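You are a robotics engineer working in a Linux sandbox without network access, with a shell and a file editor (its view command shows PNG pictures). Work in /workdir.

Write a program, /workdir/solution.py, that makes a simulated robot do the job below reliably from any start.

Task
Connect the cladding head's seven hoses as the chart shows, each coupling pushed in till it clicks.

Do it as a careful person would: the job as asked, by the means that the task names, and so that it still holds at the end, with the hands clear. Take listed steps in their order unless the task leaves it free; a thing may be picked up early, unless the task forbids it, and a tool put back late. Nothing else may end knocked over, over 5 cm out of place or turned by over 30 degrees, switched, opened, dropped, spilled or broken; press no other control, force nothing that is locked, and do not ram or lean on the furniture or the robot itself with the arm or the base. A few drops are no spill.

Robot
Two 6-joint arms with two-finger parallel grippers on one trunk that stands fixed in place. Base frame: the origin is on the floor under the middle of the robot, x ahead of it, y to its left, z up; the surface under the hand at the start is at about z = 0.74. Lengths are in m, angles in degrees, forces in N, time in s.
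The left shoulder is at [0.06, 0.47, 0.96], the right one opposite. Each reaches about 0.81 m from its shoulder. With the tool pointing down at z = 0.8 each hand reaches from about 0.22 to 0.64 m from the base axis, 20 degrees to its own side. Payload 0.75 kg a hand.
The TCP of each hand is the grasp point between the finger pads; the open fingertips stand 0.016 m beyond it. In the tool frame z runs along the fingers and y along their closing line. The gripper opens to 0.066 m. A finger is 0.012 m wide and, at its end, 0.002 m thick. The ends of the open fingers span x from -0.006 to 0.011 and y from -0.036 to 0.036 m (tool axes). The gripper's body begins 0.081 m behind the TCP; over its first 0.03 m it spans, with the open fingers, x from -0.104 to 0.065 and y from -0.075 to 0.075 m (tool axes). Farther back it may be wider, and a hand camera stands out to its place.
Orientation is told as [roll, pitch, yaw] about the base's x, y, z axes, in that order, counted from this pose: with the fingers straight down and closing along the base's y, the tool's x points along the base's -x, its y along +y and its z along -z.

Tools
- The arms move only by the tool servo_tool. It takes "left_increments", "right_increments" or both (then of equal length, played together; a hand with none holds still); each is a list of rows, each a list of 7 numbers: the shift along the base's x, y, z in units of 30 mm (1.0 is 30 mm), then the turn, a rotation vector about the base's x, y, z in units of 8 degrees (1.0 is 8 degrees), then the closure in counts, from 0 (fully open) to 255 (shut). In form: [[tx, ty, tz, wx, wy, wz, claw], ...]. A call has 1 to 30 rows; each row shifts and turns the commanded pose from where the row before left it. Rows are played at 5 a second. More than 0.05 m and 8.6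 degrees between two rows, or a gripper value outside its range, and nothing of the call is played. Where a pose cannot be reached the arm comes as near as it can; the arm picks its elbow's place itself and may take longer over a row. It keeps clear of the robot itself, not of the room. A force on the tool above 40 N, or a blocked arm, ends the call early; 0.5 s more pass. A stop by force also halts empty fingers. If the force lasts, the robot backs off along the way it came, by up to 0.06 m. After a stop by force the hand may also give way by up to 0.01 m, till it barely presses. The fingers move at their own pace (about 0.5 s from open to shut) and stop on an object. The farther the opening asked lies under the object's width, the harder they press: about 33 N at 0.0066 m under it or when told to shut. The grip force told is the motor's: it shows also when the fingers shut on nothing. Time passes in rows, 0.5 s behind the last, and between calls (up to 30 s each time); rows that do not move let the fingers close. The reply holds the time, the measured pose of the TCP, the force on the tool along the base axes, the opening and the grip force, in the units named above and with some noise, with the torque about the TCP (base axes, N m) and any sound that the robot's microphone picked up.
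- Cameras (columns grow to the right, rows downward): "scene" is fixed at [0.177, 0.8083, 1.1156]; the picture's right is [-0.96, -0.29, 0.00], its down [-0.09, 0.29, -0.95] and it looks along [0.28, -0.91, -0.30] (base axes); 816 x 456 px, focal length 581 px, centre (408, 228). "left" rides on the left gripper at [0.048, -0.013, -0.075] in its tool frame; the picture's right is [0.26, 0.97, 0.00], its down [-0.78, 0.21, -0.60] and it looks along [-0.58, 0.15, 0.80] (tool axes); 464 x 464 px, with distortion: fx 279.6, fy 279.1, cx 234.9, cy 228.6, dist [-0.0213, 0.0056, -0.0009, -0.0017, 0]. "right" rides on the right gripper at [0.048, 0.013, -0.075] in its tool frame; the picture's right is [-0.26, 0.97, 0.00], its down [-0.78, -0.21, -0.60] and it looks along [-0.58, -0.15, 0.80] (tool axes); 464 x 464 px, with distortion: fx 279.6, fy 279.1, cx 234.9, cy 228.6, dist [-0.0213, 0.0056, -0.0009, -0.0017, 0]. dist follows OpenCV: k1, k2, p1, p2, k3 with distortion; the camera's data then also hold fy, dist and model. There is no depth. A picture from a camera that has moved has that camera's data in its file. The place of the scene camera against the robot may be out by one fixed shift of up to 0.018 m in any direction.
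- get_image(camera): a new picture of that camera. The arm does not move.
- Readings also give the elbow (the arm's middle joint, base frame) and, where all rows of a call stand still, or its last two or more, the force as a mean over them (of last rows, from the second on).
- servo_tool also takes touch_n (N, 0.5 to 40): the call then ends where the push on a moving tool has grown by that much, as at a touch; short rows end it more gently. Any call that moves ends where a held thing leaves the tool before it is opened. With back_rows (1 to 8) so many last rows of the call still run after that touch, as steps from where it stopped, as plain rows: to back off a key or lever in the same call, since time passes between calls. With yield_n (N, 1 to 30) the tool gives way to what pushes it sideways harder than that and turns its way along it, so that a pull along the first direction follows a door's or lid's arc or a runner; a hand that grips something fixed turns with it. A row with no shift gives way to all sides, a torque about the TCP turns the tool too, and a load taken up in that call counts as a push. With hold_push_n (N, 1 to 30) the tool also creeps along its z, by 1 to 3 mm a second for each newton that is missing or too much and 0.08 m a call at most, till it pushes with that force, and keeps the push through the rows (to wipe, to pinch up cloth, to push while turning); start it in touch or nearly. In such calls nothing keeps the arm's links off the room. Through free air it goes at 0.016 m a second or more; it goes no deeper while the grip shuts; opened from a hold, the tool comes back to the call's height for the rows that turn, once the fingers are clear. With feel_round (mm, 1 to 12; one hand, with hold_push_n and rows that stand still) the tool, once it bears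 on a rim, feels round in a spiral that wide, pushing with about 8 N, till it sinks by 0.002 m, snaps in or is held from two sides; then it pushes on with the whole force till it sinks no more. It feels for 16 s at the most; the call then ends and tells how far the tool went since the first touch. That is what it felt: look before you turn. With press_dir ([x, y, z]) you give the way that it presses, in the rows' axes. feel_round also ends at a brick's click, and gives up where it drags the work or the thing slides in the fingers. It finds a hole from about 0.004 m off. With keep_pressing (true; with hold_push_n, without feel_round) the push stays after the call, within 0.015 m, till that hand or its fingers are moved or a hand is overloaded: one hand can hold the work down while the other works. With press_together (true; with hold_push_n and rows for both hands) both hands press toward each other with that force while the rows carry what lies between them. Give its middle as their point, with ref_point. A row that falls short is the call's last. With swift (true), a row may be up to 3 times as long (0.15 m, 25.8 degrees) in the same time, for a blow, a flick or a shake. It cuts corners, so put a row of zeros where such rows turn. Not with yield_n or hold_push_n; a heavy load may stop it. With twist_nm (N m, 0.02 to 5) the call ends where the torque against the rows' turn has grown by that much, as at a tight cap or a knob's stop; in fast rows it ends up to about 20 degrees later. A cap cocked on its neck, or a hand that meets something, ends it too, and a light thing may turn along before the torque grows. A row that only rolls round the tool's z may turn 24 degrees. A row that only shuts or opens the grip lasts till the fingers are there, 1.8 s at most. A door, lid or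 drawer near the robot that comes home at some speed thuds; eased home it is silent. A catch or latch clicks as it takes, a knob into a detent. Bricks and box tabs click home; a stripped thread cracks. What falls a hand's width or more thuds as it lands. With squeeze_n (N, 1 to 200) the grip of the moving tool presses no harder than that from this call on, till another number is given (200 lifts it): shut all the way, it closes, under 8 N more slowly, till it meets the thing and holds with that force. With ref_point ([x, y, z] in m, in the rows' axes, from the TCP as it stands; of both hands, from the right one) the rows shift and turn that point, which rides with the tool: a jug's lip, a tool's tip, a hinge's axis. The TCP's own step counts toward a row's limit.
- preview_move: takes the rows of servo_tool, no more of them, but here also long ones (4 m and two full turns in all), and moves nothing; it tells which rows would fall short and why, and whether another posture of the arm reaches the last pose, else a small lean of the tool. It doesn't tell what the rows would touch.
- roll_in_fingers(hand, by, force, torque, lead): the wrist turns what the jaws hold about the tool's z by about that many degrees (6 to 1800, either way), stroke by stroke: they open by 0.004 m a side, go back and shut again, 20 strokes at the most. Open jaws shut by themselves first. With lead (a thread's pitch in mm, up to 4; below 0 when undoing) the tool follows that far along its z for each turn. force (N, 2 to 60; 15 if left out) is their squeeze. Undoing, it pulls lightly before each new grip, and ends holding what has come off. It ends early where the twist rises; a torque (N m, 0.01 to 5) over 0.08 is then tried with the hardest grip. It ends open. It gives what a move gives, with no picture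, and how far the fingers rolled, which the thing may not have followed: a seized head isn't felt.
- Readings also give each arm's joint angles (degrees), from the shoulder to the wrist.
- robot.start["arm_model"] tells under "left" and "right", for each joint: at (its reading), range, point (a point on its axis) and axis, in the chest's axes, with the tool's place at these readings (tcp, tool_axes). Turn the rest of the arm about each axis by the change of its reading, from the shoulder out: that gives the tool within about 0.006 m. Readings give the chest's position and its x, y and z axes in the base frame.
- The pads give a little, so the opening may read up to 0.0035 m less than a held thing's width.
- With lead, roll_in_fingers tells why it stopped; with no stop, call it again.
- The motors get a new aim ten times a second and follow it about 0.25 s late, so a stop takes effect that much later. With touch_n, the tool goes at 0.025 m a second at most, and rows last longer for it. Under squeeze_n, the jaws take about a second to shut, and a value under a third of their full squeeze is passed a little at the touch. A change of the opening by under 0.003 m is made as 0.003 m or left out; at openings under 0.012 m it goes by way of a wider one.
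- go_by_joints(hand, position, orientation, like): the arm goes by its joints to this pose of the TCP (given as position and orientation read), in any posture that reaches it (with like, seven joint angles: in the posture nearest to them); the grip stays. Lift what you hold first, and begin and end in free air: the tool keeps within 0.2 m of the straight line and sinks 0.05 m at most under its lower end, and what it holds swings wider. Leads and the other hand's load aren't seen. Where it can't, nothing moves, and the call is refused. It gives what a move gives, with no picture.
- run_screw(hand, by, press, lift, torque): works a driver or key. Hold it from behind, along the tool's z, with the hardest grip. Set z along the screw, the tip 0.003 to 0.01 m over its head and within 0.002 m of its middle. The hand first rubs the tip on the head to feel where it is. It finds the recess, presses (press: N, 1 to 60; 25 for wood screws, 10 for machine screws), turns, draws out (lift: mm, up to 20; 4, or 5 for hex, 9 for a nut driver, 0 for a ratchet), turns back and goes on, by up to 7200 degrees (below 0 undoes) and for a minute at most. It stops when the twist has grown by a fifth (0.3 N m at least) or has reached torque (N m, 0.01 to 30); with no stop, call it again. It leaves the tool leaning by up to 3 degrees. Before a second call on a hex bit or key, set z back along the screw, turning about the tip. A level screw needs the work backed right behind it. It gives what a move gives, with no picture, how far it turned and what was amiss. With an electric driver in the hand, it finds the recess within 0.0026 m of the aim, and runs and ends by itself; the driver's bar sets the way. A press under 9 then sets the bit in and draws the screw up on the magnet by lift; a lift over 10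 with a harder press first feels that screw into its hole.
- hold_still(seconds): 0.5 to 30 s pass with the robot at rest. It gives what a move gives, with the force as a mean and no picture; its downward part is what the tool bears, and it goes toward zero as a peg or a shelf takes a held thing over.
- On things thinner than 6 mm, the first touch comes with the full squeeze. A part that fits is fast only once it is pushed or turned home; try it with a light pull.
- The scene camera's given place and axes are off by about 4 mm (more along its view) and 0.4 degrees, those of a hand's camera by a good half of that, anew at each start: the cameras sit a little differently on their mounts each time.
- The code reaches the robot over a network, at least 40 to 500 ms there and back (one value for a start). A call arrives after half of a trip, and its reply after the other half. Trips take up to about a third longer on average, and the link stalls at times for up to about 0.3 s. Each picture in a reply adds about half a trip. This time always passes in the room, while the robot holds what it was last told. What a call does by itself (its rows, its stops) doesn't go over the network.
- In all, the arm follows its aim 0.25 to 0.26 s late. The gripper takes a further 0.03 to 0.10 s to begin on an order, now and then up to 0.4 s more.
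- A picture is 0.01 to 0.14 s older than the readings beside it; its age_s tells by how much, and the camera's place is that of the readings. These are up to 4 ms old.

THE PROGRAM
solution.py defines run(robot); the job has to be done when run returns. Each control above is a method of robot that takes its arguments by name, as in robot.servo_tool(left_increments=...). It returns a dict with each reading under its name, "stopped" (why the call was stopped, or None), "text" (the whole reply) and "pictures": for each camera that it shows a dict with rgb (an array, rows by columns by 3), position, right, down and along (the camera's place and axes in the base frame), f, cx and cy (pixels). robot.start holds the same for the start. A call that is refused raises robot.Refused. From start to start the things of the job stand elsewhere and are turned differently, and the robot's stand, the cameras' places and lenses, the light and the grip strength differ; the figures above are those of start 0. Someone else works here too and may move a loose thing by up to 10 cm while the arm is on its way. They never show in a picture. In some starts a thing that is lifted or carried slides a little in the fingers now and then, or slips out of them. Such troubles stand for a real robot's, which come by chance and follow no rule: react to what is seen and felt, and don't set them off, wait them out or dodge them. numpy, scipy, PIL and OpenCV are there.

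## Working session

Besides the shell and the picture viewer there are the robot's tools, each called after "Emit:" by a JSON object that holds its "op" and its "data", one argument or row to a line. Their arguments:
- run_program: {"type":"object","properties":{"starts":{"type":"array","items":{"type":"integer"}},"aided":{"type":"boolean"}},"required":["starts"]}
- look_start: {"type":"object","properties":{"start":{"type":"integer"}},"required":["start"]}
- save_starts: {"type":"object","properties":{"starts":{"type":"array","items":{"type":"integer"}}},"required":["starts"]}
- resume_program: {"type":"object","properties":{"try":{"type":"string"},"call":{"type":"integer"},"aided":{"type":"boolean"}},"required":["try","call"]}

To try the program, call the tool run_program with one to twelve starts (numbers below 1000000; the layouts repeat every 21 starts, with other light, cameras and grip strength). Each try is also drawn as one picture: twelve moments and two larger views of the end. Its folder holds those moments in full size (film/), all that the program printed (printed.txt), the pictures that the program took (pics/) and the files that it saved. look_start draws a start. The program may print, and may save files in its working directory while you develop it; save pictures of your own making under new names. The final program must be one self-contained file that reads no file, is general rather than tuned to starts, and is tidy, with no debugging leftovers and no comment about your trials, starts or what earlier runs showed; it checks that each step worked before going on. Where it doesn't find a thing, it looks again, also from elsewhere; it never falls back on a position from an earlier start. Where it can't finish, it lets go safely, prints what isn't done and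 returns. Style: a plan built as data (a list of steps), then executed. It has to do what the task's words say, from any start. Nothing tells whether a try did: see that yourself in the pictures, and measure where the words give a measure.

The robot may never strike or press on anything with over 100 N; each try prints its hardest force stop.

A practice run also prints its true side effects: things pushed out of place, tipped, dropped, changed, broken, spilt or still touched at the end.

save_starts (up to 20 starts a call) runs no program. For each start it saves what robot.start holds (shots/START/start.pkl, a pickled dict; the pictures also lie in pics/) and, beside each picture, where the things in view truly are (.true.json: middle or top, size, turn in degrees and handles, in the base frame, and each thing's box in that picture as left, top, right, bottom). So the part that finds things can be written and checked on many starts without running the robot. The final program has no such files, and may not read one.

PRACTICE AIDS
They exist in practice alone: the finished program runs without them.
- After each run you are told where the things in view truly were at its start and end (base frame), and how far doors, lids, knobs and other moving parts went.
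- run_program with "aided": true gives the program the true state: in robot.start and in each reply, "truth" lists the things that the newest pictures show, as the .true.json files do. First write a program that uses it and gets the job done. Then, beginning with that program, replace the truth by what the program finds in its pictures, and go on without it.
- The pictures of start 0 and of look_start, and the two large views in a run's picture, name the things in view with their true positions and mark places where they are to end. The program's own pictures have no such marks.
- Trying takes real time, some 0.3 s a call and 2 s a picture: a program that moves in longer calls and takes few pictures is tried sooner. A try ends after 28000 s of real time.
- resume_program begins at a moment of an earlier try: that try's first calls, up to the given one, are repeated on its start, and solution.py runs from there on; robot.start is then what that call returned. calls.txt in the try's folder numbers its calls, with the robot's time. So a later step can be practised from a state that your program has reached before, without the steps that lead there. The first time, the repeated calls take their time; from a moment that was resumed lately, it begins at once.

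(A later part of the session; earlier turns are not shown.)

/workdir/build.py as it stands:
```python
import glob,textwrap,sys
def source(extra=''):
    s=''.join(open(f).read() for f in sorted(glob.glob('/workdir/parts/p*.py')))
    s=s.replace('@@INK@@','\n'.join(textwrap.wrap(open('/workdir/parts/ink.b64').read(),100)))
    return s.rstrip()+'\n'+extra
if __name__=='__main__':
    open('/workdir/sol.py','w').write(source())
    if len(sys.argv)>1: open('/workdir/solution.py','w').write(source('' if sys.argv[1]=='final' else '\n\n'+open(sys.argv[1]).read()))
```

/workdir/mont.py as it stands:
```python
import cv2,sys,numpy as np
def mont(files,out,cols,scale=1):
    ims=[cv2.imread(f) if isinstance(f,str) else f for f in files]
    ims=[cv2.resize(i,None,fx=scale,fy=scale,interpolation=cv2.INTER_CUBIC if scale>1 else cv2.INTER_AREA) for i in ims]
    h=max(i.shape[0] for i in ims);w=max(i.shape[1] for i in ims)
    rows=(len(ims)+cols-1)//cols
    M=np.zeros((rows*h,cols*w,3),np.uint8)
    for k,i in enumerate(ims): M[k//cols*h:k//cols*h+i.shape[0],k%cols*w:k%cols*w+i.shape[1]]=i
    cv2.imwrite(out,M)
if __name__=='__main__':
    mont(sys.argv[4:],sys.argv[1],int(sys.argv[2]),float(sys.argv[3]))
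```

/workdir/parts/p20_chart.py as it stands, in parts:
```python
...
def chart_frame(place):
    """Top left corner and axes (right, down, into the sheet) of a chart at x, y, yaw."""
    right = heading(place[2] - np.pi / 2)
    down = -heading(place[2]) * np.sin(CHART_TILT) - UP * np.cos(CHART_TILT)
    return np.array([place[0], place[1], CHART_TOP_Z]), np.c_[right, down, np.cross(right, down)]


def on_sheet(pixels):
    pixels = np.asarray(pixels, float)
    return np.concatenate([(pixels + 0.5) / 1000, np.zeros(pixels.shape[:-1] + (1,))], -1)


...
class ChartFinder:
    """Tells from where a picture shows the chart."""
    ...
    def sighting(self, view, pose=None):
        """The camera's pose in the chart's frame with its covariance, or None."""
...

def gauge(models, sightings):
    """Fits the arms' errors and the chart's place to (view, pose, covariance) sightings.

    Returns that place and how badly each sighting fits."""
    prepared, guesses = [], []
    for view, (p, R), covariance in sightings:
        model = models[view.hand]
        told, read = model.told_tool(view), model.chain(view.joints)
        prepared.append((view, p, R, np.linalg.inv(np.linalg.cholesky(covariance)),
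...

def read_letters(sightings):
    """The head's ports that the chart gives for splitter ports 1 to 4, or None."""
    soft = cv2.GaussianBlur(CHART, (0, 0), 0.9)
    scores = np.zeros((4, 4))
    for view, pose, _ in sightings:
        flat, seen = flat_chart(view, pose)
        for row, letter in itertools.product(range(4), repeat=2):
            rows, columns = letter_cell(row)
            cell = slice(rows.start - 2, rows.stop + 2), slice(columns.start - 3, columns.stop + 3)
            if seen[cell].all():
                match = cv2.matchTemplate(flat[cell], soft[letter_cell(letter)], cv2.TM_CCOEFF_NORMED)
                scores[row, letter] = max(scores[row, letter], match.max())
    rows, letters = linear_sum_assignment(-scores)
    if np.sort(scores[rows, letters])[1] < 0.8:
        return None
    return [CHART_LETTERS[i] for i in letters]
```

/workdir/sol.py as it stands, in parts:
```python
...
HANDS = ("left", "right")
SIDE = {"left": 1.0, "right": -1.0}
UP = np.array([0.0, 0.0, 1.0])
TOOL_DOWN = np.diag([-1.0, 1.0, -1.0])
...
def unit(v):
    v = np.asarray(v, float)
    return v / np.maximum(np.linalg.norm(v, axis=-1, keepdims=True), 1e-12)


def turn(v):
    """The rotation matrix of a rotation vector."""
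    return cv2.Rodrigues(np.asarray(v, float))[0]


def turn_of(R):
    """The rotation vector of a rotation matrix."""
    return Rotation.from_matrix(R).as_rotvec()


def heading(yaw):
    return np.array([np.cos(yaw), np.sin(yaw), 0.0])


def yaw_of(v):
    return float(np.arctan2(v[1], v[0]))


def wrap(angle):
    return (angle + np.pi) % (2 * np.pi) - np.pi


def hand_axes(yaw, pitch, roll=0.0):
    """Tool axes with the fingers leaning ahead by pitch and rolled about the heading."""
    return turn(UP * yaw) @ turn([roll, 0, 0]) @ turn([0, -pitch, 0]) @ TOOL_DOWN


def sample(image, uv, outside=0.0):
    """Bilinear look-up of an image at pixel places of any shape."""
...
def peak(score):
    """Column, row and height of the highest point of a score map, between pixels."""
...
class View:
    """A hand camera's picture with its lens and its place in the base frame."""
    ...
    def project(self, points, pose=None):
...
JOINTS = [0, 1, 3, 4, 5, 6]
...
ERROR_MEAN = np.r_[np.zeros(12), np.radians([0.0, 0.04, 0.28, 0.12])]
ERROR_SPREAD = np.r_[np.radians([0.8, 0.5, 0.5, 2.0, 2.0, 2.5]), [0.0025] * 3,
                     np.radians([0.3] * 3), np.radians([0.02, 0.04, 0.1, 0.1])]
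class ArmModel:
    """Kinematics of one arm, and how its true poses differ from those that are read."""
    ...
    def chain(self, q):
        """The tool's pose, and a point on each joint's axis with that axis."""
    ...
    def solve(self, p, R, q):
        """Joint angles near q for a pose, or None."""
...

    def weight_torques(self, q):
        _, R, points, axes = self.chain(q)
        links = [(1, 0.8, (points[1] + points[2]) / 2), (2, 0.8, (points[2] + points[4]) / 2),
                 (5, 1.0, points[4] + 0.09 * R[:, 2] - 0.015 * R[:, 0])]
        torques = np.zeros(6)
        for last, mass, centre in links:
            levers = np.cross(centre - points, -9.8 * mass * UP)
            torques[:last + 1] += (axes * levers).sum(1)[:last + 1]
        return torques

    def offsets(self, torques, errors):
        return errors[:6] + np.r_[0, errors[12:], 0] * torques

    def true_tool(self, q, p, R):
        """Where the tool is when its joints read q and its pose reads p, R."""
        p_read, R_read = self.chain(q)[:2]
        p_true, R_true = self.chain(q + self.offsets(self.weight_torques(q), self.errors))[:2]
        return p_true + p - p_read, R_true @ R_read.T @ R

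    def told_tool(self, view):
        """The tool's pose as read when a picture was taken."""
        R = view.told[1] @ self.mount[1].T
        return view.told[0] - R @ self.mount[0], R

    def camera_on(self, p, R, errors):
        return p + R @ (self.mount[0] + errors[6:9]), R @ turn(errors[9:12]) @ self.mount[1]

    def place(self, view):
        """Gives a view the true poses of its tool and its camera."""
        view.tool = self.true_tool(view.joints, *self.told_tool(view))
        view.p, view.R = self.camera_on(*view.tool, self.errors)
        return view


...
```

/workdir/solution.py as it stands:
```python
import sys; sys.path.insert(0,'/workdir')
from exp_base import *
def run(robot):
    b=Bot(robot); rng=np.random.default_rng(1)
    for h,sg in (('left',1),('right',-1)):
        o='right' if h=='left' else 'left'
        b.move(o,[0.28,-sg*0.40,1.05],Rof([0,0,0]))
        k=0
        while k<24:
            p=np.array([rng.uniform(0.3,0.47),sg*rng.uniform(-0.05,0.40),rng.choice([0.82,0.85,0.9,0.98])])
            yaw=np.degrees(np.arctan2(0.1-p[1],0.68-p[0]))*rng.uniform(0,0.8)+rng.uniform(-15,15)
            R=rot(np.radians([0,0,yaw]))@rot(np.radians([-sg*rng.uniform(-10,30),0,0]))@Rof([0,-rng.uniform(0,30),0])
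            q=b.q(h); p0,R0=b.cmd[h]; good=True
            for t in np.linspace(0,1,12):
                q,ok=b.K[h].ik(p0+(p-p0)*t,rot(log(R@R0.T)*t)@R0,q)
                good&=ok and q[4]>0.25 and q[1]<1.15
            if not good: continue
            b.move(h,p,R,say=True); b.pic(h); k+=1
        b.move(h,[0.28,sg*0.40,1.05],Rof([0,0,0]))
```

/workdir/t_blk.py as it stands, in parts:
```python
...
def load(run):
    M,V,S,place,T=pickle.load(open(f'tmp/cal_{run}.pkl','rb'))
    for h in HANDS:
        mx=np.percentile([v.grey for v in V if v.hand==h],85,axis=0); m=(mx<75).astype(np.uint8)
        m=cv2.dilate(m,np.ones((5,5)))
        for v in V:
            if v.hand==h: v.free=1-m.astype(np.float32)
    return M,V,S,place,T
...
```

```bash
cd /workdir
python3 - <<'E'
s=open('parts/p20_chart.py').read()
a=s.index('def gauge('); b=s.index('def read_letters')
s=s[:a]+s[b:]
open('parts/p20_chart.py','w').write(s)
E
cat > parts/p30_ports.py <<'E'
# ---------------------------------------------------------------- the row of ports

PORT_Z = 0.7775
PORT_NAMES = ["1", "2", "3", "4", "A", "B", "C", "D", "IN", "OUT", "GAS", "COLD", "WARM", "ARGON"]
PORT_OFFSETS = np.arange(14) * 0.038 + np.repeat([0.0, 0.054, 0.108], [4, 7, 3])
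HOLE = cv2.GaussianBlur((np.hypot(*np.mgrid[-12:13, -12:13]) > 6.8).astype(np.float32), (0, 0), 1.2)
HOLE_PIXEL = 0.0005


def port_places(row):
    """The mouths of the ports in a row whose first one is at x, y and whose bores run along yaw."""
    return np.array([row[0], row[1], PORT_Z]) + PORT_OFFSETS[:, None] * heading(row[2] - np.pi / 2)


def face_grid(centre, yaw, half_width, half_height):
    across, down = np.meshgrid(np.arange(-half_width, half_width + 1), np.arange(-half_height, half_height + 1))
    return centre + HOLE_PIXEL * (across[..., None] * heading(yaw - np.pi / 2) - down[..., None] * UP)


def hole_scores(view, grid):
    """How much each place of a grid on the blocks' front looks like an empty port."""
    uv = view.project(grid)
    seen = cv2.erode((sample(view.free, uv) > 0.99).astype(np.uint8), np.ones(HOLE.shape))[12:-12, 12:-12]
    return cv2.matchTemplate(sample(view.grey, uv), HOLE, cv2.TM_CCOEFF_NORMED) * seen


def find_hole(view, centre, yaw, reach):
    """The pixel of an empty port within reach of where it should be, or None."""
    n = int(reach / HOLE_PIXEL)
    x, y, score = peak(hole_scores(view, face_grid(centre, yaw, n + 12, n + 12)))
    if score < 0.75:
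        return None
    return view.project(centre + HOLE_PIXEL * ((x - n) * heading(yaw - np.pi / 2) - (y - n) * UP))


def find_row(views):
    """The row of ports that most sights of a hole agree with, and how many ports were seen."""
    origins, rays = [], []
    grid = face_grid(np.array([0.55, 0.0, PORT_Z]), 0.0, 1200, 120)
    for view in views:
        scores = hole_scores(view, grid)
        tops = (scores > 0.75) & (scores == cv2.dilate(scores, np.ones((15, 15))))
        for spot in grid[12:-12, 12:-12][tops]:
            if np.linalg.norm(spot - view.p) < 0.4:
                origins.append(view.p)
                rays.append(unit(spot - view.p))
    if len(rays) < 6:
        return None, 0
    origins, rays = np.array(origins), np.array(rays)
    spots = origins + rays * ((PORT_Z - origins[:, 2]) / np.minimum(rays[:, 2], -0.05))[:, None]
    best = (0, 0, None)
    for yaw in np.radians(np.arange(-12, 12.1, 0.5)):
        firsts = (spots[:, None] - PORT_OFFSETS[:, None] * heading(yaw - np.pi / 2)).reshape(-1, 3)
        apart = firsts[:, None] - firsts
        near = (np.abs(apart @ heading(yaw)) < 0.006) & (np.abs(apart @ heading(yaw + np.pi / 2)) < 0.005)
        per_port = near.reshape(len(firsts), -1, 14).sum(1)
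        votes = np.sqrt(per_port).sum(1)
        i = votes.argmax()
        if votes[i] > best[0]:
            best = (votes[i], np.count_nonzero(per_port[i]), np.r_[firsts[near[i]].mean(0)[:2], yaw])
    return best[2], best[1]


def gauge(models, sightings, row=None, holes=()):
    """Fits the arms' errors and the places of the chart and the ports to what was seen.

    sightings holds (view, pose in the chart's frame, covariance), holes (view, port, pixel).
    Returns the chart's place, the row of ports and how badly each sighting and hole fits."""
    views = {id(item[0]): item[0] for item in (*sightings, *holes)}
    readings = {}
    for key, view in views.items():
        model = models[view.hand]
        told, read = model.told_tool(view), model.chain(view.joints)
        readings[key] = model.weight_torques(view.joints), told[0] - read[0], read[1].T @ told[1]
    weights = [np.linalg.inv(np.linalg.cholesky(covariance)) for _, _, covariance in sightings]
    guesses = []
    for view, (p, R), _ in sightings:
        axes = view.told[1] @ R.T
        guesses.append([*(view.told[0] - axes @ p)[:2], yaw_of(axes[:, 2])])

    def errors_of(x, hand):
        return ERROR_MEAN + ERROR_SPREAD * x[6:].reshape(2, -1)[HANDS.index(hand)]

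    def misfits(x):
        cameras = {}
        for key, view in views.items():
            model, errors, (torques, dp, dR) = models[view.hand], errors_of(x, view.hand), readings[key]
            tool = model.chain(view.joints + model.offsets(torques, errors))
            cameras[key] = model.camera_on(tool[0] + dp, tool[1] @ dR, errors)
        (corner, axes), ports = chart_frame(x[:3]), port_places(x[3:6])
        rows = []
        for (view, (p, R), _), weight in zip(sightings, weights):
            at, looks = cameras[id(view)]
            rows.append(weight @ np.r_[(at - corner) @ axes - p, cv2.Rodrigues(axes.T @ looks @ R.T)[0].ravel()])
        return rows + [(view.project(ports[port], cameras[id(view)]) - uv) / 0.6 for view, port, uv in holes]

    first = np.r_[np.median(guesses, 0), np.zeros(3) if row is None else row]
    x = np.r_[first, np.zeros(2 * len(ERROR_MEAN))]
    trust = np.ones(len(sightings) + len(holes))

    def weighted(x):
        return np.concatenate([rows * t for rows, t in zip(misfits(x), trust)] + [x[:6] - first, x[6:]])
    for _ in range(4):
        x = least_squares(weighted, x, max_nfev=4, x_scale="jac").x
        badness = np.array([np.sqrt(np.mean(rows ** 2)) for rows in misfits(x)])
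        trust = 1 / np.sqrt(1 + (badness / max(2.0, 1.5 * np.median(badness))) ** 4)
    for hand in HANDS:
        models[hand].errors = errors_of(x, hand)
    return x[:3], x[3:6], badness


E
cat > parts/p50_hand.py <<'E'
# ---------------------------------------------------------------- the hands

OPEN, SHUT = 0.066, 0.0


class Hand:
    """One arm. Its poses are true ones, with the gauged errors taken out."""

    def __init__(self, robot, name):
        self.robot, self.name, self.side = robot, name, SIDE[name]
        self.model = ArmModel(robot.start, name)
        self.opening = OPEN
        self.open_free = None
        self.take_readings(robot.start)
        self.aim = self.told

    def take_readings(self, reply):
        self.q = np.radians(reply[f"{self.name}_joint angles"])[JOINTS]
        angles = Rotation.from_euler("xyz", reply[f"{self.name}_orientation"], degrees=True)
        self.told = np.array(reply[f"{self.name}_position"]), angles.as_matrix() @ TOOL_DOWN
        self.force = np.array(reply[f"{self.name}_force"])
        self.width = reply[f"{self.name}_gripper_width"]
        self.stopped = reply["stopped"]
        self.clicked = "click" in reply["text"].lower()
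        self.p, self.R = self.model.true_tool(self.q, *self.told)

    def look(self):
        picture = self.robot.get_image(camera=self.name)["pictures"][self.name]
        view = self.model.place(View(picture, self.name, self.q))
        if self.open_free is not None and self.opening == OPEN:
            view.free = self.open_free
        return view

    def posture(self, p, R, near=None):
        """The joint readings that put the tool at a pose with the wrist bent forward, or None."""
        model = self.model
        for seed in ([] if near is None else [near]) + [model.seed(p, R)]:
            q = None if seed is None else model.solve(p, R, seed)
            if q is not None and q[4] > 0:
                return q - model.offsets(model.weight_torques(q), model.errors)
        return None

    def play(self, poses, **options):
        """Commands a run of poses, given as they would be read, one to a row."""
        claw = int(round(255 * (1 - self.opening / OPEN)))
        rows = []
        for p, R in poses:
            shift, spin = p - self.aim[0], np.degrees(turn_of(R @ self.aim[1].T))
            n = int(max(np.linalg.norm(shift) / 0.048, np.linalg.norm(spin) / 8.4)) + 1
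            rows += [[*map(float, shift / n / 0.03), *map(float, spin / n / 8), claw]] * n
            self.aim = p, R
        for i in range(0, len(rows), 30):
            self.take_readings(self.robot.servo_tool(**{f"{self.name}_increments": rows[i:i + 30]}, **options))
            if self.stopped:
                self.aim = self.told
                break

    def travel(self, postures, speed=0.2, **options):
        """Goes through postures, turning the joints evenly from one to the next."""
        poses, last = [], self.q
        for q in postures:
            (p0, R0), (p1, R1) = self.model.chain(last)[:2], self.model.chain(q)[:2]
            n = int(max(np.linalg.norm(p1 - p0) / (0.2 * speed), np.linalg.norm(turn_of(R1 @ R0.T)) / 0.12,
                        np.abs(q - last).max() / 0.25)) + 1
            poses += [self.model.chain(last + (q - last) * (i + 1) / n)[:2] for i in range(n)]
            last = q
        self.play(poses, **options)
        # The command is not told; it is taken to lie near where the arm comes to rest.
        self.aim = (self.aim[0] + 0.3 * (self.told[0] - self.aim[0]),
                    turn(0.3 * turn_of(self.told[1] @ self.aim[1].T)) @ self.aim[1])

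    def nudge(self, shift, spin=np.zeros(3), rows=1, **options):
        """Shifts and turns the command."""
        p, R = self.aim
        self.play([(p + shift * (i + 1) / rows, turn(spin * (i + 1) / rows) @ R) for i in range(rows)], **options)

    def settle(self, p, R, within=0.001, tries=4):
        """Works the tool up to a pose against the joints' friction."""
        for _ in range(tries):
            shift, spin = p - self.p, turn_of(R @ self.R.T)
            if np.linalg.norm(shift) < within and np.linalg.norm(spin) < within * 15:
                break
            self.nudge(shift, spin)

    def grip(self, opening):
        self.opening = opening
        self.nudge(np.zeros(3))


E
python3 - <<'E'
s=open('parts/p10_model.py').read()
s=s.replace('''    def weight_torques(''','''    def seed(self, p, R):
        """Joint angles with the elbow up and the wrist bent forward that come near a pose, or None."""
        shoulder, elbow, wrist = self.points[[1, 2, 4]]
        upper, fore = np.linalg.norm(elbow - shoulder), np.linalg.norm(wrist - elbow)

        def angles(span):
            length = np.linalg.norm(span)
            lift = np.arccos(np.clip((upper ** 2 + length ** 2 - fore ** 2) / (2 * upper * length), -1, 1))
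            bend = np.arccos(np.clip((length ** 2 - upper ** 2 - fore ** 2) / (2 * upper * fore), -1, 1))
            return np.array([yaw_of(span) * self.axes[0, 2], -lift - np.arcsin(span[2] / length), bend])
        span = p + R @ self.R0.T @ (wrist - self.p0) - shoulder
        if not 0.12 < np.linalg.norm(span) < upper + fore:
            return None
        q = np.r_[self.q0[:3] + angles(span) - angles(wrist - shoulder), 0.0, 0.0, 0.0]
        q[0] = wrap(q[0])
        _, straight, _, axes = self.chain(q)
        forearm, bending = unit(axes[3]), np.cross(axes[4], straight[:, 2])
        aside = R[:, 2] - forearm * (R[:, 2] @ forearm)
        q[3] = np.arctan2(np.cross(bending, aside) @ forearm, bending @ aside)
        q[4] = np.arccos(np.clip(R[:, 2] @ straight[:, 2], -1, 1))
        _, bent, _, axes = self.chain(q)
        q[5] = turn_of(R @ bent.T) @ axes[5]
        return q

    def weight_torques(''')
open('parts/p10_model.py','w').write(s)
E
cat > parts/p60_cell.py <<'E'
# ---------------------------------------------------------------- the work place

class Cell:
    """The robot at its bench, with what it has found out about it."""

    def __init__(self, robot):
        self.hands = {name: Hand(robot, name) for name in HANDS}
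        self.models = {name: hand.model for name, hand in self.hands.items()}
        self.row = self.ports = self.letters = None

    def rest(self, hand):
        q = hand.posture(np.array([0.27, hand.side * 0.36, 1.0]), hand_axes(0, 0))
        if np.abs(q - hand.q).max() > 0.1:
            hand.travel([q])

    def call(self, name):
        """The hand of that name, with the other one out of its way."""
        self.rest(self.hands[HANDS[1 - HANDS.index(name)]])
        return self.hands[name]

    def gauge_arms(self):
        """Finds the arms' errors from sights of the chart and the ports, and reads the chart."""
        finder, views, sightings, middle = ChartFinder(), [], [], np.array([0.76, 0.12, 0.0])
        # x, y (to the hand's own side), z, and the hand's turn away from the chart, pitch and roll in degrees
        stations = [(0.36, 0.30, 1.00, 0, 0, 0), (0.42, 0.36, 0.86, 25, 10, -20), (0.44, 0.20, 0.85, -20, 15, 20),
                    (0.33, 0.12, 0.98, 15, 20, 15), (0.43, 0.03, 0.85, 10, 25, -20), (0.38, 0.02, 0.92, -15, 0, -25),
                    (0.34, 0.22, 0.87, 0, 10, 0)]
        for name in HANDS:
            hand, own = self.call(name), []
            for x, y, z, away, pitch, roll in stations:
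                p = np.array([x, hand.side * y, z])
                yaw = 0.75 * yaw_of(middle - p) + hand.side * np.radians(away)
                q = hand.posture(p, hand_axes(yaw, np.radians(pitch), hand.side * np.radians(roll)))
                if q is None or q[4] < 0.2:
                    continue
                hand.travel([q])
                own.append(hand.look())
                found = finder.sighting(own[-1])
                if found:
                    sightings.append((own[-1], *found))
                    p, R = found[0]
                    middle = own[-1].p + own[-1].R @ R.T @ (on_sheet([210, 120]) - p)
            hand.open_free = finger_free(own)
            for view in own:
                view.free = hand.open_free
            views += own
        chart, _, bad0 = gauge(self.models, sightings)
        for view in views:
            self.models[view.hand].place(view)
        row, seen = find_row(views)
        for reach in (0.007, 0.003):
            holes = [(view, i, uv) for view in views for i, port in enumerate(port_places(row))
                     if np.linalg.norm(port - view.p) < 0.33 and (uv := find_hole(view, port, row[2], reach)) is not None]
            chart, row, bad = gauge(self.models, sightings, row, holes)
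            for view in views:
                self.models[view.hand].place(view)
        self.row, self.ports = row, dict(zip(PORT_NAMES, port_places(row)))
        self.letters = read_letters(sightings)
        for hand in self.hands.values():
            hand.p, hand.R = hand.model.true_tool(hand.q, *hand.told)
        note("gauge", len(views), [sum(s[0].hand == h for s in sightings) for h in HANDS], "seen", seen, "holes", len(holes), "bad", np.percentile(bad, [50, 90, 100]), "row", row, self.letters)
        for h in HANDS:
            e = self.models[h].errors
            note("  ", np.degrees(e[:6]).round(2), (e[6:9] * 1000).round(1), np.degrees(e[9:]).round(2))
        return views


def finger_free(views):
    """The part of a hand's pictures that its open fingers leave free."""
    brightest = np.max([view.rgb.max(2) / np.percentile(view.grey, 75) for view in views], 0)
    dark = cv2.morphologyEx((brightest < 0.55).astype(np.uint8), cv2.MORPH_OPEN, np.ones((5, 5)))
    return 1 - cv2.dilate(dark, np.ones((5, 5))).astype(np.float32)


E
cat > devhook.py <<'E'
# ---- development logging (not part of the final program)
import pickle, time, os
np.set_printoptions(precision=4, suppress=True, linewidth=200)
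T0 = time.time(); CALLS = [0]; TRUTH = [None]; CLOCK = [0]
def note(*a):
    with open('notes.txt', 'a') as f: print(f'[{CALLS[0]} {CLOCK[0]:.0f}s {time.time()-T0:.0f}r]', *a, file=f)
class Spy:
    def __init__(s, robot): s.robot = robot; s.start = robot.start; s.Refused = robot.Refused
    def __getattr__(s, name):
        def call(**kw):
            r = getattr(s.robot, name)(**kw); CALLS[0] += 1
            if 'clock' in r: CLOCK[0] = r['clock']
            if r.get('truth'): TRUTH[0] = r['truth']
            extra = [l for l in r['text'].split('\n') if not l.startswith(('left', 'right', 'chest', 'clock', 'taken'))]
            if extra or r.get('stopped'): note('   >>', r.get('stopped'), extra)
            return r
        return call
_look = Hand.look
def look(self, *a, **k):
    v = _look(self, *a, **k); os.makedirs('v', exist_ok=True); v.n = CALLS[0]
    d = {k: x for k, x in v.__dict__.items() if k not in ('grey', 'free', 'rgb')}
    d.update(png=cv2.imencode('.png', v.rgb[..., ::-1])[1], truth=TRUTH[0], width=self.width, opening=self.opening)
    pickle.dump(d, open(f'v/{CALLS[0]:04d}.pkl', 'wb')); return v
Hand.look = look
def keep(cell):
    pickle.dump(dict(errors={h: m.errors for h, m in cell.models.items()}, row=cell.row, letters=cell.letters,
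                     free={h: k.open_free.astype(np.uint8) for h, k in cell.hands.items()}, start={k: v for k, v in cell.hands['left'].robot.start.items()}), open('cal.pkl', 'wb'))
E
cat > exp1.py <<'E'
exec(open('/workdir/devhook.py').read())
def run(robot):
    robot=Spy(robot); cell=Cell(robot); cell.gauge_arms(); keep(cell)
    h=cell.call('left')
    def st(tag): note(tag,h.p,'F',h.force,'w',h.width,'q',np.degrees(h.q).round(),'lag',((h.aim[0]-h.told[0])*1000).round(1))
    def scene(): robot.get_image(camera='scene')
    def coup(i): return [t for t in TRUTH[0] if 'coupling' in t['name']][i]
    PITCH=np.radians(20)
    def pick(i):
        scene(); t=coup(i); yaw=wrap(np.radians(t['yaw']+90)); a=heading(yaw); R=hand_axes(yaw,PITCH)
        c=np.array(t['centre'])-0.008*a+[0.002,-0.002,0]
        tcp=c-R[:,2]*0.0085
        h.opening=OPEN; h.travel([h.posture(tcp+UP*0.09,R),h.posture(tcp+UP*0.05,R)]); st('hover'); h.look()
        h.opening=0.03; h.travel([h.posture(tcp+UP*0.012,R)]); h.settle(tcp+UP*0.008,R); st('low')
        h.settle(tcp,R); st('down'); note('err',h.p-tcp); h.look()
        h.grip(SHUT); st('shut'); h.look(); 
        h.travel([h.posture(tcp+UP*0.06,R)]); st('up'); h.look(); scene(); t=coup(i); note('truth',t,'in tool',(np.array(t['centre'])-h.p)@h.R)
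        return R.T@(c+0.029*a-tcp)
    def plug(i,name,tip,off=np.zeros(3)):
        R=hand_axes(cell.row[2],PITCH); a=heading(cell.row[2]); goal=cell.ports[name]+off-R@tip
        h.travel([h.posture(goal-0.04*a+UP*0.03,R),h.posture(goal-0.03*a,R)]); st('front'); h.look()
        for d in (0.02,0.012,0.006,0.002,-0.002,-0.006,-0.01,-0.014):
            h.nudge(goal-d*a-h.p,turn_of(R@h.R.T)); st(f'd {d}'); note('    err',((h.p-goal)*1000).round(1),np.degrees(turn_of(h.R@R.T)).round(1)); h.look()
            if h.clicked: break
        for k in range(8):
            if h.clicked or h.stopped: break
            h.nudge(0.006*a); st('push'); note('    err',((h.p-goal)*1000).round(1),np.degrees(turn_of(h.R@R.T)).round(1))
        h.look(); scene(); note('truth',coup(i),'port',cell.ports[name])
        h.nudge(h.told[0]-h.aim[0]); h.grip(0.03); st('open'); h.travel([h.posture(h.p+UP*0.07-0.02*a,R)]); h.grip(OPEN); h.look(); scene(); note('truth',coup(i))
    tip=pick(0)
    # hang it
    for z in (0.9,1.0,1.1,1.2):
        h.travel([h.posture(np.array([0.45,0.33,z]),hand_axes(0,PITCH))]); scene(); note(z,coup(0),coup(1))
    for z in (1.0,0.85):
        h.travel([h.posture(np.array([0.45,0.33,z]),hand_axes(0,PITCH))],speed=0.1); scene(); note(z,coup(0),coup(1))
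    plug(0,'1',tip)
    cell.rest(h); scene()
E
python3 build.py exp1.py; python3 - <<'E'
from sol import *
import pickle
np.set_printoptions(precision=3,suppress=True,linewidth=160)
class Rb: start=pickle.load(open('shots/0/start.pkl','rb'))
for n in HANDS:
    h=Hand(Rb,n); rng=np.random.default_rng(0); w=0
    for k in range(200):
        q=np.radians([rng.uniform(-20,90),rng.uniform(-20,60),rng.uniform(40,140),rng.uniform(-150,150),rng.uniform(10,110),rng.uniform(-160,160)])
        p,R=h.model.chain(q)[:2]; s=h.model.seed(p,R); w=max(w,np.abs(s-q).max())
    print(n,np.degrees(w))
    for x, y, z, away, pitch, roll in [(0.36, 0.30, 1.00, 0, 0, 0), (0.42, 0.36, 0.86, 25, 10, -20), (0.44, 0.20, 0.85, -20, 15, 20),(0.33, 0.12, 0.98, 15, 20, 15), (0.43, 0.03, 0.85, 10, 25, -20), (0.38, 0.02, 0.92, -15, 0, -25),(0.34, 0.22, 0.87, 0, 10, 0)]:
        p = np.array([x, h.side * y, z]); yaw = 0.75 * yaw_of(np.array([0.76,0.12,0]) - p) + h.side * np.radians(away)
        q = h.posture(p, hand_axes(yaw, np.radians(pitch), h.side * np.radians(roll))); print(None if q is None else np.degrees(q).round())
E
```

```text
left 0.2548546119703402
[ 30.  -2. 103.  -0.  78.  11.]
[  7.   9. 123.  30.  39. -15.]
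[ 45.  25. 100. -31.  48.  31.]
[ 62.  23.  77. -23.  90.  77.]
[ 57.  37.  81. -32.  42. 103.]
[48. 30. 76. 21. 57. 35.]
[ 45.   9. 118.  -8.  45.  40.]
right 0.26471612937299205
[ 30.  -2. 103.   0.  78.  -5.]
[  6.  12. 119.  30.  46. -29.]
[ 42.  21. 107. -28.  35.   6.]
[ 63.  17.  86. -25.  79.  59.]
[51. 34. 88. -7. 27. 53.]
[46. 37. 64. 25. 73.  9.]
[ 43.   8. 119.  -3.  43.  16.]
```

Emit:
{"op": "run_program", "data": {
  "starts": [0],
  "aided": true
}}

```text
start 0: the program ran to its end; ended at 99 s after 90 calls; force stops 2, the hardest at 52 N; side effects: none; picture: runs/006_start0/film.png
truly, at the start (base frame, m): white hose middle [0.355, 0.31, 0.744]; white hose coupling middle [0.48, 0.326, 0.747], turned -95.0 degrees; white hose coupling middle [0.475, 0.272, 0.747], turned -95.0 degrees; white hose middle [0.382, 0.116, 0.748]; white hose coupling middle [0.43, 0.228, 0.747], turned -33.0 degrees; white hose coupling middle [0.443, 0.222, 0.747], turned -21.0 degrees; white hose middle [0.331, 0.006, 0.744]; white hose coupling middle [0.45, -0.034, 0.747], turned -121.0 degrees; white hose coupling middle [0.423, -0.081, 0.747], turned -121.0 degrees; white hose middle [0.352, -0.303, 0.744]; white hose coupling middle [0.462, -0.249, 0.747], turned -70.0 degrees; white hose coupling middle [0.48, -0.299, 0.747], turned -70.0 degrees; blue hose middle [0.29, -0.142, 0.744]; blue hose coupling middle [0.415, -0.136, 0.747], turned -100.0 degrees; blue hose coupling middle [0.406, -0.189, 0.747], turned -100.0 degrees; red hose middle [0.274, -0.379, 0.744]
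truly, at the end (base frame, m): white hose middle [0.388, 0.269, 0.744]; white hose coupling middle [0.511, 0.29, 0.747], turned -91.0 degrees; white hose coupling middle [0.508, 0.262, 0.747], turned -79.0 degrees; white hose middle [0.383, 0.116, 0.748]; white hose coupling middle [0.43, 0.228, 0.747], turned -34.0 degrees; white hose coupling middle [0.444, 0.222, 0.747], turned -20.0 degrees; white hose middle [0.331, 0.006, 0.744]; white hose coupling middle [0.45, -0.034, 0.747], turned -121.0 degrees; white hose coupling middle [0.423, -0.081, 0.747], turned -121.0 degrees; white hose middle [0.352, -0.303, 0.744]; white hose coupling middle [0.462, -0.249, 0.747], turned -70.0 degrees; white hose coupling middle [0.48, -0.299, 0.747], turned -70.0 degrees; blue hose middle [0.29, -0.142, 0.744]; blue hose coupling middle [0.415, -0.136, 0.747], turned -100.0 degrees; blue hose coupling middle [0.406, -0.189, 0.747], turned -100.0 degrees; red hose middle [0.274, -0.379, 0.744]
```

```bash
cd /workdir; cut -c1-230 runs/006_start0/notes.txt; cat > dv.py <<'E'
from sol import *
import pickle,glob
from mont import mont
np.set_printoptions(precision=4,suppress=True,linewidth=180)
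def rundir(r): return sorted(glob.glob(f'/workdir/runs/{r}*'))[0] if not r.startswith('/') else r
def cal(r): return pickle.load(open(rundir(r)+'/cal.pkl','rb'))
def views(r,lo=0,hi=99999,place=True):
    C=cal(r); M={h:ArmModel(C['start'],h) for h in HANDS}; out=[]
    for h in HANDS: M[h].errors=C['errors'][h]
    for f in sorted(glob.glob(rundir(r)+'/v/*.pkl')):
        if not lo<=int(f[-8:-4])<=hi: continue
        d=pickle.load(open(f,'rb')); v=View.__new__(View); v.__dict__.update(d)
        v.rgb=np.ascontiguousarray(cv2.imdecode(d['png'],1)[...,::-1]); v.grey=cv2.cvtColor(v.rgb,cv2.COLOR_RGB2GRAY).astype(np.float32)
        v.free=C['free'][v.hand].astype(np.float32) if d['opening']==OPEN else np.ones(v.grey.shape,np.float32)
        if place: M[v.hand].place(v)
        out.append(v)
    return out
def bgr(v): 
    im=np.ascontiguousarray(v.rgb[...,::-1]).copy(); return im
def label(im,t): cv2.putText(im,str(t),(3,14),0,0.5,(0,255,255),1); return im
E
python3 - <<'E'
from dv import *
V=views('006',33)
mont([label(cv2.resize(bgr(v)[100:300,140:340],None,fx=1.5,fy=1.5,interpolation=cv2.INTER_CUBIC),v.n) for v in V],'tmp/a.png',5)
F=sorted(glob.glob('runs/006_start0/pics/*scene.png'))
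mont([cv2.imread(f)[:,150:550] for f in F[2:10]],'tmp/b.png',4,0.9)
E
```

```text
[30 40s 36r] gauge 14 [7, 6] seen 14 holes 44 bad [0.2285 0.5887 0.9878] row [ 0.5455  0.2673 -0.0067] ['B', 'D', 'A', 'C']
[30 40s 36r]    [ 0.73 -0.01  0.06 -0.54 -2.23 -2.78] [-1.7  0.5  1.9] [ 0.2   0.36  0.04 -0.02  0.01  0.3   0.05]
[30 40s 36r]    [-0.69  0.04 -0.02  0.94 -0.14 -1.61] [-3.4  1.5  0.1] [-0.34  0.26 -0.04 -0.02  0.02  0.21  0.11]
[33 52s 43r] hover [0.4702 0.3248 0.8122] F [0.4 0.8 0.3] w 0.0661 q [ 21.  21. 116. -12.  26.  29.] lag [ 0.7  0.4 -5. ]
[36 54s 45r] low [0.4708 0.3253 0.7625] F [-0.1  0.7  0.9] w 0.03 q [ 21.  29. 116. -19.  19.  37.] lag [-0.1 -1.4 -2.9]
[39 57s 47r]    >> stopped in row 1 (left hand): the force on the tool passed its limit at 44 N (the readings are from after the stop); the commanded pose is now the measured one ['stops so far: 1, the hardest at 44 N', 'stopped i
[40 58s 47r]    >> None ['stops so far: 1, the hardest at 44 N']
[40 58s 47r] down [0.4703 0.3246 0.759 ] F [-7.4  4.  10.1] w 0.0297 q [ 22.  29. 116. -20.  19.  39.] lag [ 0.9  0.4 -4. ]
[40 58s 47r] err [-0.0008 -0.0003  0.004 ]
[42 60s 49r]    >> None ['stops so far: 1, the hardest at 44 N']
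[42 60s 49r] shut [0.4709 0.3251 0.759 ] F [-4.1  2.   7.5] w 0.0126 q [ 21.  29. 116. -20.  18.  39.] lag [ 0.3  0.  -4. ]
[44 61s 51r]    >> None ['stops so far: 1, the hardest at 44 N']
[44 61s 51r] up [0.4682 0.3266 0.8044] F [ 0.2  0.4 -2.9] w 0.0126 q [ 21.  22. 115. -13.  27.  31.] lag [ 2.1 -1.2  7.4]
[46 61s 53r] truth {'name': 'white hose coupling', 'centre': [0.477, 0.328, 0.793], 'size': [0.014, 0.014, 0.042], 'yaw': -95.0, 'tilt': 88, 'foot_top_z': [0.785, 0.801]} in tool [-0.0045  0.0021  0.0136]
[47 63s 55r]    >> None ['stops so far: 1, the hardest at 44 N']
[48 63s 56r] 0.9 {'name': 'white hose coupling', 'centre': [0.46, 0.334, 0.883], 'size': [0.014, 0.014, 0.042], 'yaw': -90.0, 'tilt': 89, 'foot_top_z': [0.875, 0.89]} {'name': 'white hose coupling', 'centre': [0.476, 0.266, 0.748]
[49 65s 58r]    >> None ['stops so far: 1, the hardest at 44 N']
[50 65s 59r] 1.0 {'name': 'white hose coupling', 'centre': [0.462, 0.332, 0.985], 'size': [0.014, 0.014, 0.042], 'yaw': -90.0, 'tilt': 89, 'foot_top_z': [0.977, 0.992]} {'name': 'white hose coupling', 'centre': [0.441, 0.268, 0.75
[51 67s 61r]    >> None ['stops so far: 1, the hardest at 44 N']
[52 67s 62r] 1.1 {'name': 'white hose coupling', 'centre': [0.466, 0.331, 1.085], 'size': [0.014, 0.014, 0.042], 'yaw': -90.0, 'tilt': 89, 'foot_top_z': [1.077, 1.092]} {'name': 'white hose coupling', 'centre': [0.353, 0.291, 0.76
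[53 68s 64r]    >> None ['stops so far: 1, the hardest at 44 N']
[54 68s 65r] 1.2 {'name': 'white hose coupling', 'centre': [0.463, 0.332, 1.195], 'size': [0.014, 0.014, 0.042], 'yaw': -90.0, 'tilt': 91, 'foot_top_z': [1.187, 1.202]} {'name': 'white hose coupling', 'centre': [0.335, 0.293, 0.84
[55 72s 69r]    >> None ['stops so far: 1, the hardest at 44 N']
[56 72s 70r] 1.0 {'name': 'white hose coupling', 'centre': [0.462, 0.333, 0.99], 'size': [0.014, 0.014, 0.042], 'yaw': -90.0, 'tilt': 90, 'foot_top_z': [0.983, 0.998]} {'name': 'white hose coupling', 'centre': [0.387, 0.295, 0.758
[57 74s 73r]    >> None ['stops so far: 1, the hardest at 44 N']
[58 74s 74r] 0.85 {'name': 'white hose coupling', 'centre': [0.461, 0.334, 0.849], 'size': [0.014, 0.014, 0.042], 'yaw': -90.0, 'tilt': 91, 'foot_top_z': [0.841, 0.856]} {'name': 'white hose coupling', 'centre': [0.462, 0.258, 0.7
[59 76s 76r]    >> None ['stops so far: 1, the hardest at 44 N']
[59 76s 76r] front [0.4782 0.2679 0.7884] F [-1.9  0.4  1.3] w 0.0126 q [ 29.  29. 107. -21.  30.  50.] lag [ 3.8 -0.1 -2.1]
[61 78s 79r]    >> None ['stops so far: 1, the hardest at 44 N']
[61 78s 79r] d 0.02 [0.4951 0.2679 0.7855] F [-3.   1.8  0.2] w 0.0126 q [ 28.  31. 104. -20.  30.  48.] lag [ 2.5 -0.4 -1.9]
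[61 78s 79r]     err [-18.6   0.4   0. ] [-0.  -0.4 -0.1]
[63 79s 81r]    >> None ['stops so far: 1, the hardest at 44 N']
[63 79s 81r] d 0.012 [0.5015 0.2676 0.7857] F [-2.6  1.8 -0.1] w 0.0126 q [ 28.  32. 102. -19.  31.  47.] lag [ 2.7 -0.3 -2.1]
[63 79s 81r]     err [-12.1   0.1   0.2] [-0.1 -0.3  0.2]
[65 80s 84r]    >> None ['stops so far: 1, the hardest at 44 N']
[65 80s 84r] d 0.006 [0.5077 0.2683 0.7855] F [-2.7  0.9  0.1] w 0.0126 q [ 27.  33. 101. -18.  32.  45.] lag [ 2.8 -1.  -2. ]
[65 80s 84r]     err [-5.9  0.8 -0. ] [0.  0.  0.2]
[67 81s 86r]    >> None ['stops so far: 1, the hardest at 44 N']
[67 81s 86r] d 0.002 [0.5089 0.2672 0.784 ] F [-3.2  1.3  0. ] w 0.0126 q [ 27.  34. 100. -17.  33.  44.] lag [ 5.6 -0.6 -0.6]
[67 81s 86r]     err [-4.7 -0.3 -1.5] [ 0.2  0.5 -0. ]
[69 83s 89r]    >> None ['stops so far: 1, the hardest at 44 N']
[69 83s 89r] d -0.002 [0.5092 0.2659 0.7818] F [-13.7   2.5   3.8] w 0.0126 q [ 27.  34.  99. -17.  33.  44.] lag [12.1  1.   3.1]
[69 83s 89r]     err [-4.5 -1.6 -3.7] [ 0.2  1.  -0.1]
[71 84s 91r]    >> None ['stops so far: 1, the hardest at 44 N']
[71 84s 91r] d -0.006 [0.5101 0.2651 0.7778] F [-20.2   6.1   1.5] w 0.0126 q [ 27.  35.  98. -17.  34.  44.] lag [21.6  3.4 10.8]
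[71 84s 91r]     err [-3.5 -2.4 -7.7] [ 0.5  1.4 -0.1]
[73 85s 94r]    >> None ['stops so far: 1, the hardest at 44 N']
[73 85s 94r] d -0.01 [0.519  0.2642 0.7815] F [-25.9   6.4   1.5] w 0.0126 q [ 27.  35.  96. -16.  35.  42.] lag [26.4  6.7 14.9]
[73 85s 94r]     err [ 5.3 -3.3 -4. ] [ 0.4  1.1 -0.3]
[75 86s 96r]    >> None ['stops so far: 1, the hardest at 44 N']
[75 86s 96r] d -0.014 [0.5229 0.2642 0.7817] F [-26.2   5.1  -0.5] w 0.0129 q [ 27.  36.  96. -16.  34.  42.] lag [31.1  9.9 18.7]
[75 86s 96r]     err [ 9.2 -3.3 -3.8] [ 0.3  0.7 -0.4]
[77 88s 98r]    >> None ['stops so far: 1, the hardest at 44 N']
[77 88s 98r] push [0.533  0.2629 0.7848] F [-23.4   5.1  -0.2] w 0.0126 q [ 26.  36.  94. -16.  34.  41.] lag [27.  11.  15.8]
[77 88s 98r]     err [19.3 -4.6 -0.7] [ 0.1 -0.2 -1.1]
[78 89s 100r]    >> None ['stops so far: 1, the hardest at 44 N']
[78 89s 100r] push [0.5381 0.2629 0.785 ] F [-28.2   5.3   4.8] w 0.0056 q [ 26.  37.  93. -15.  35.  40.] lag [27.9 11.1 15.6]
[78 89s 100r]     err [24.5 -4.6 -0.4] [-0.1 -0.2 -0.6]
[79 90s 101r]    >> None ['stops so far: 1, the hardest at 44 N']
[79 90s 101r] push [0.5386 0.2615 0.783 ] F [-36.    8.    8.5] w 0.0056 q [ 26.  38.  92. -15.  36.  40.] lag [33.5 12.6 17.6]
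[79 90s 101r]     err [25.  -6.  -2.5] [-0.   0.7  0. ]
[80 91s 103r]    >> stopped in row 1 (left hand): the force on the tool passed its limit at 52 N (the readings are from after the stop); the commanded pose is now the measured one ['stops so far: 2, the hardest at 52 N', 'stopped 
[80 91s 103r] push [0.5378 0.2611 0.7826] F [-2.2  0.5  1.7] w 0.0056 q [ 26.  38.  91. -14.  37.  40.] lag [0. 0. 0.]
[80 91s 103r]     err [24.2 -6.4 -2.9] [0.  1.1 0.2]
[82 91s 105r] truth {'name': 'white hose coupling', 'centre': [0.516, 0.265, 0.765], 'size': [0.014, 0.014, 0.042], 'yaw': -91.0, 'tilt': 90, 'foot_top_z': [0.757, 0.773]} port [0.5455 0.2673 0.7775]
[83 92s 106r]    >> None ['stops so far: 2, the hardest at 52 N']
[84 93s 107r]    >> None ['stops so far: 2, the hardest at 52 N']
[84 93s 107r] open [0.5376 0.2601 0.7822] F [ 0.6 -0.2 -0.1] w 0.0297 q [ 26.  38.  92. -14.  37.  40.] lag [0.2 1.  0.4]
[85 94s 108r]    >> None ['stops so far: 2, the hardest at 52 N']
[86 96s 108r]    >> None ['stops so far: 2, the hardest at 52 N']
[88 96s 110r] truth {'name': 'white hose coupling', 'centre': [0.511, 0.29, 0.747], 'size': [0.014, 0.014, 0.042], 'yaw': -91.0, 'tilt': 90, 'foot_top_z': [0.74, 0.754]}
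[89 98s 111r]    >> None ['stops so far: 2, the hardest at 52 N']
```

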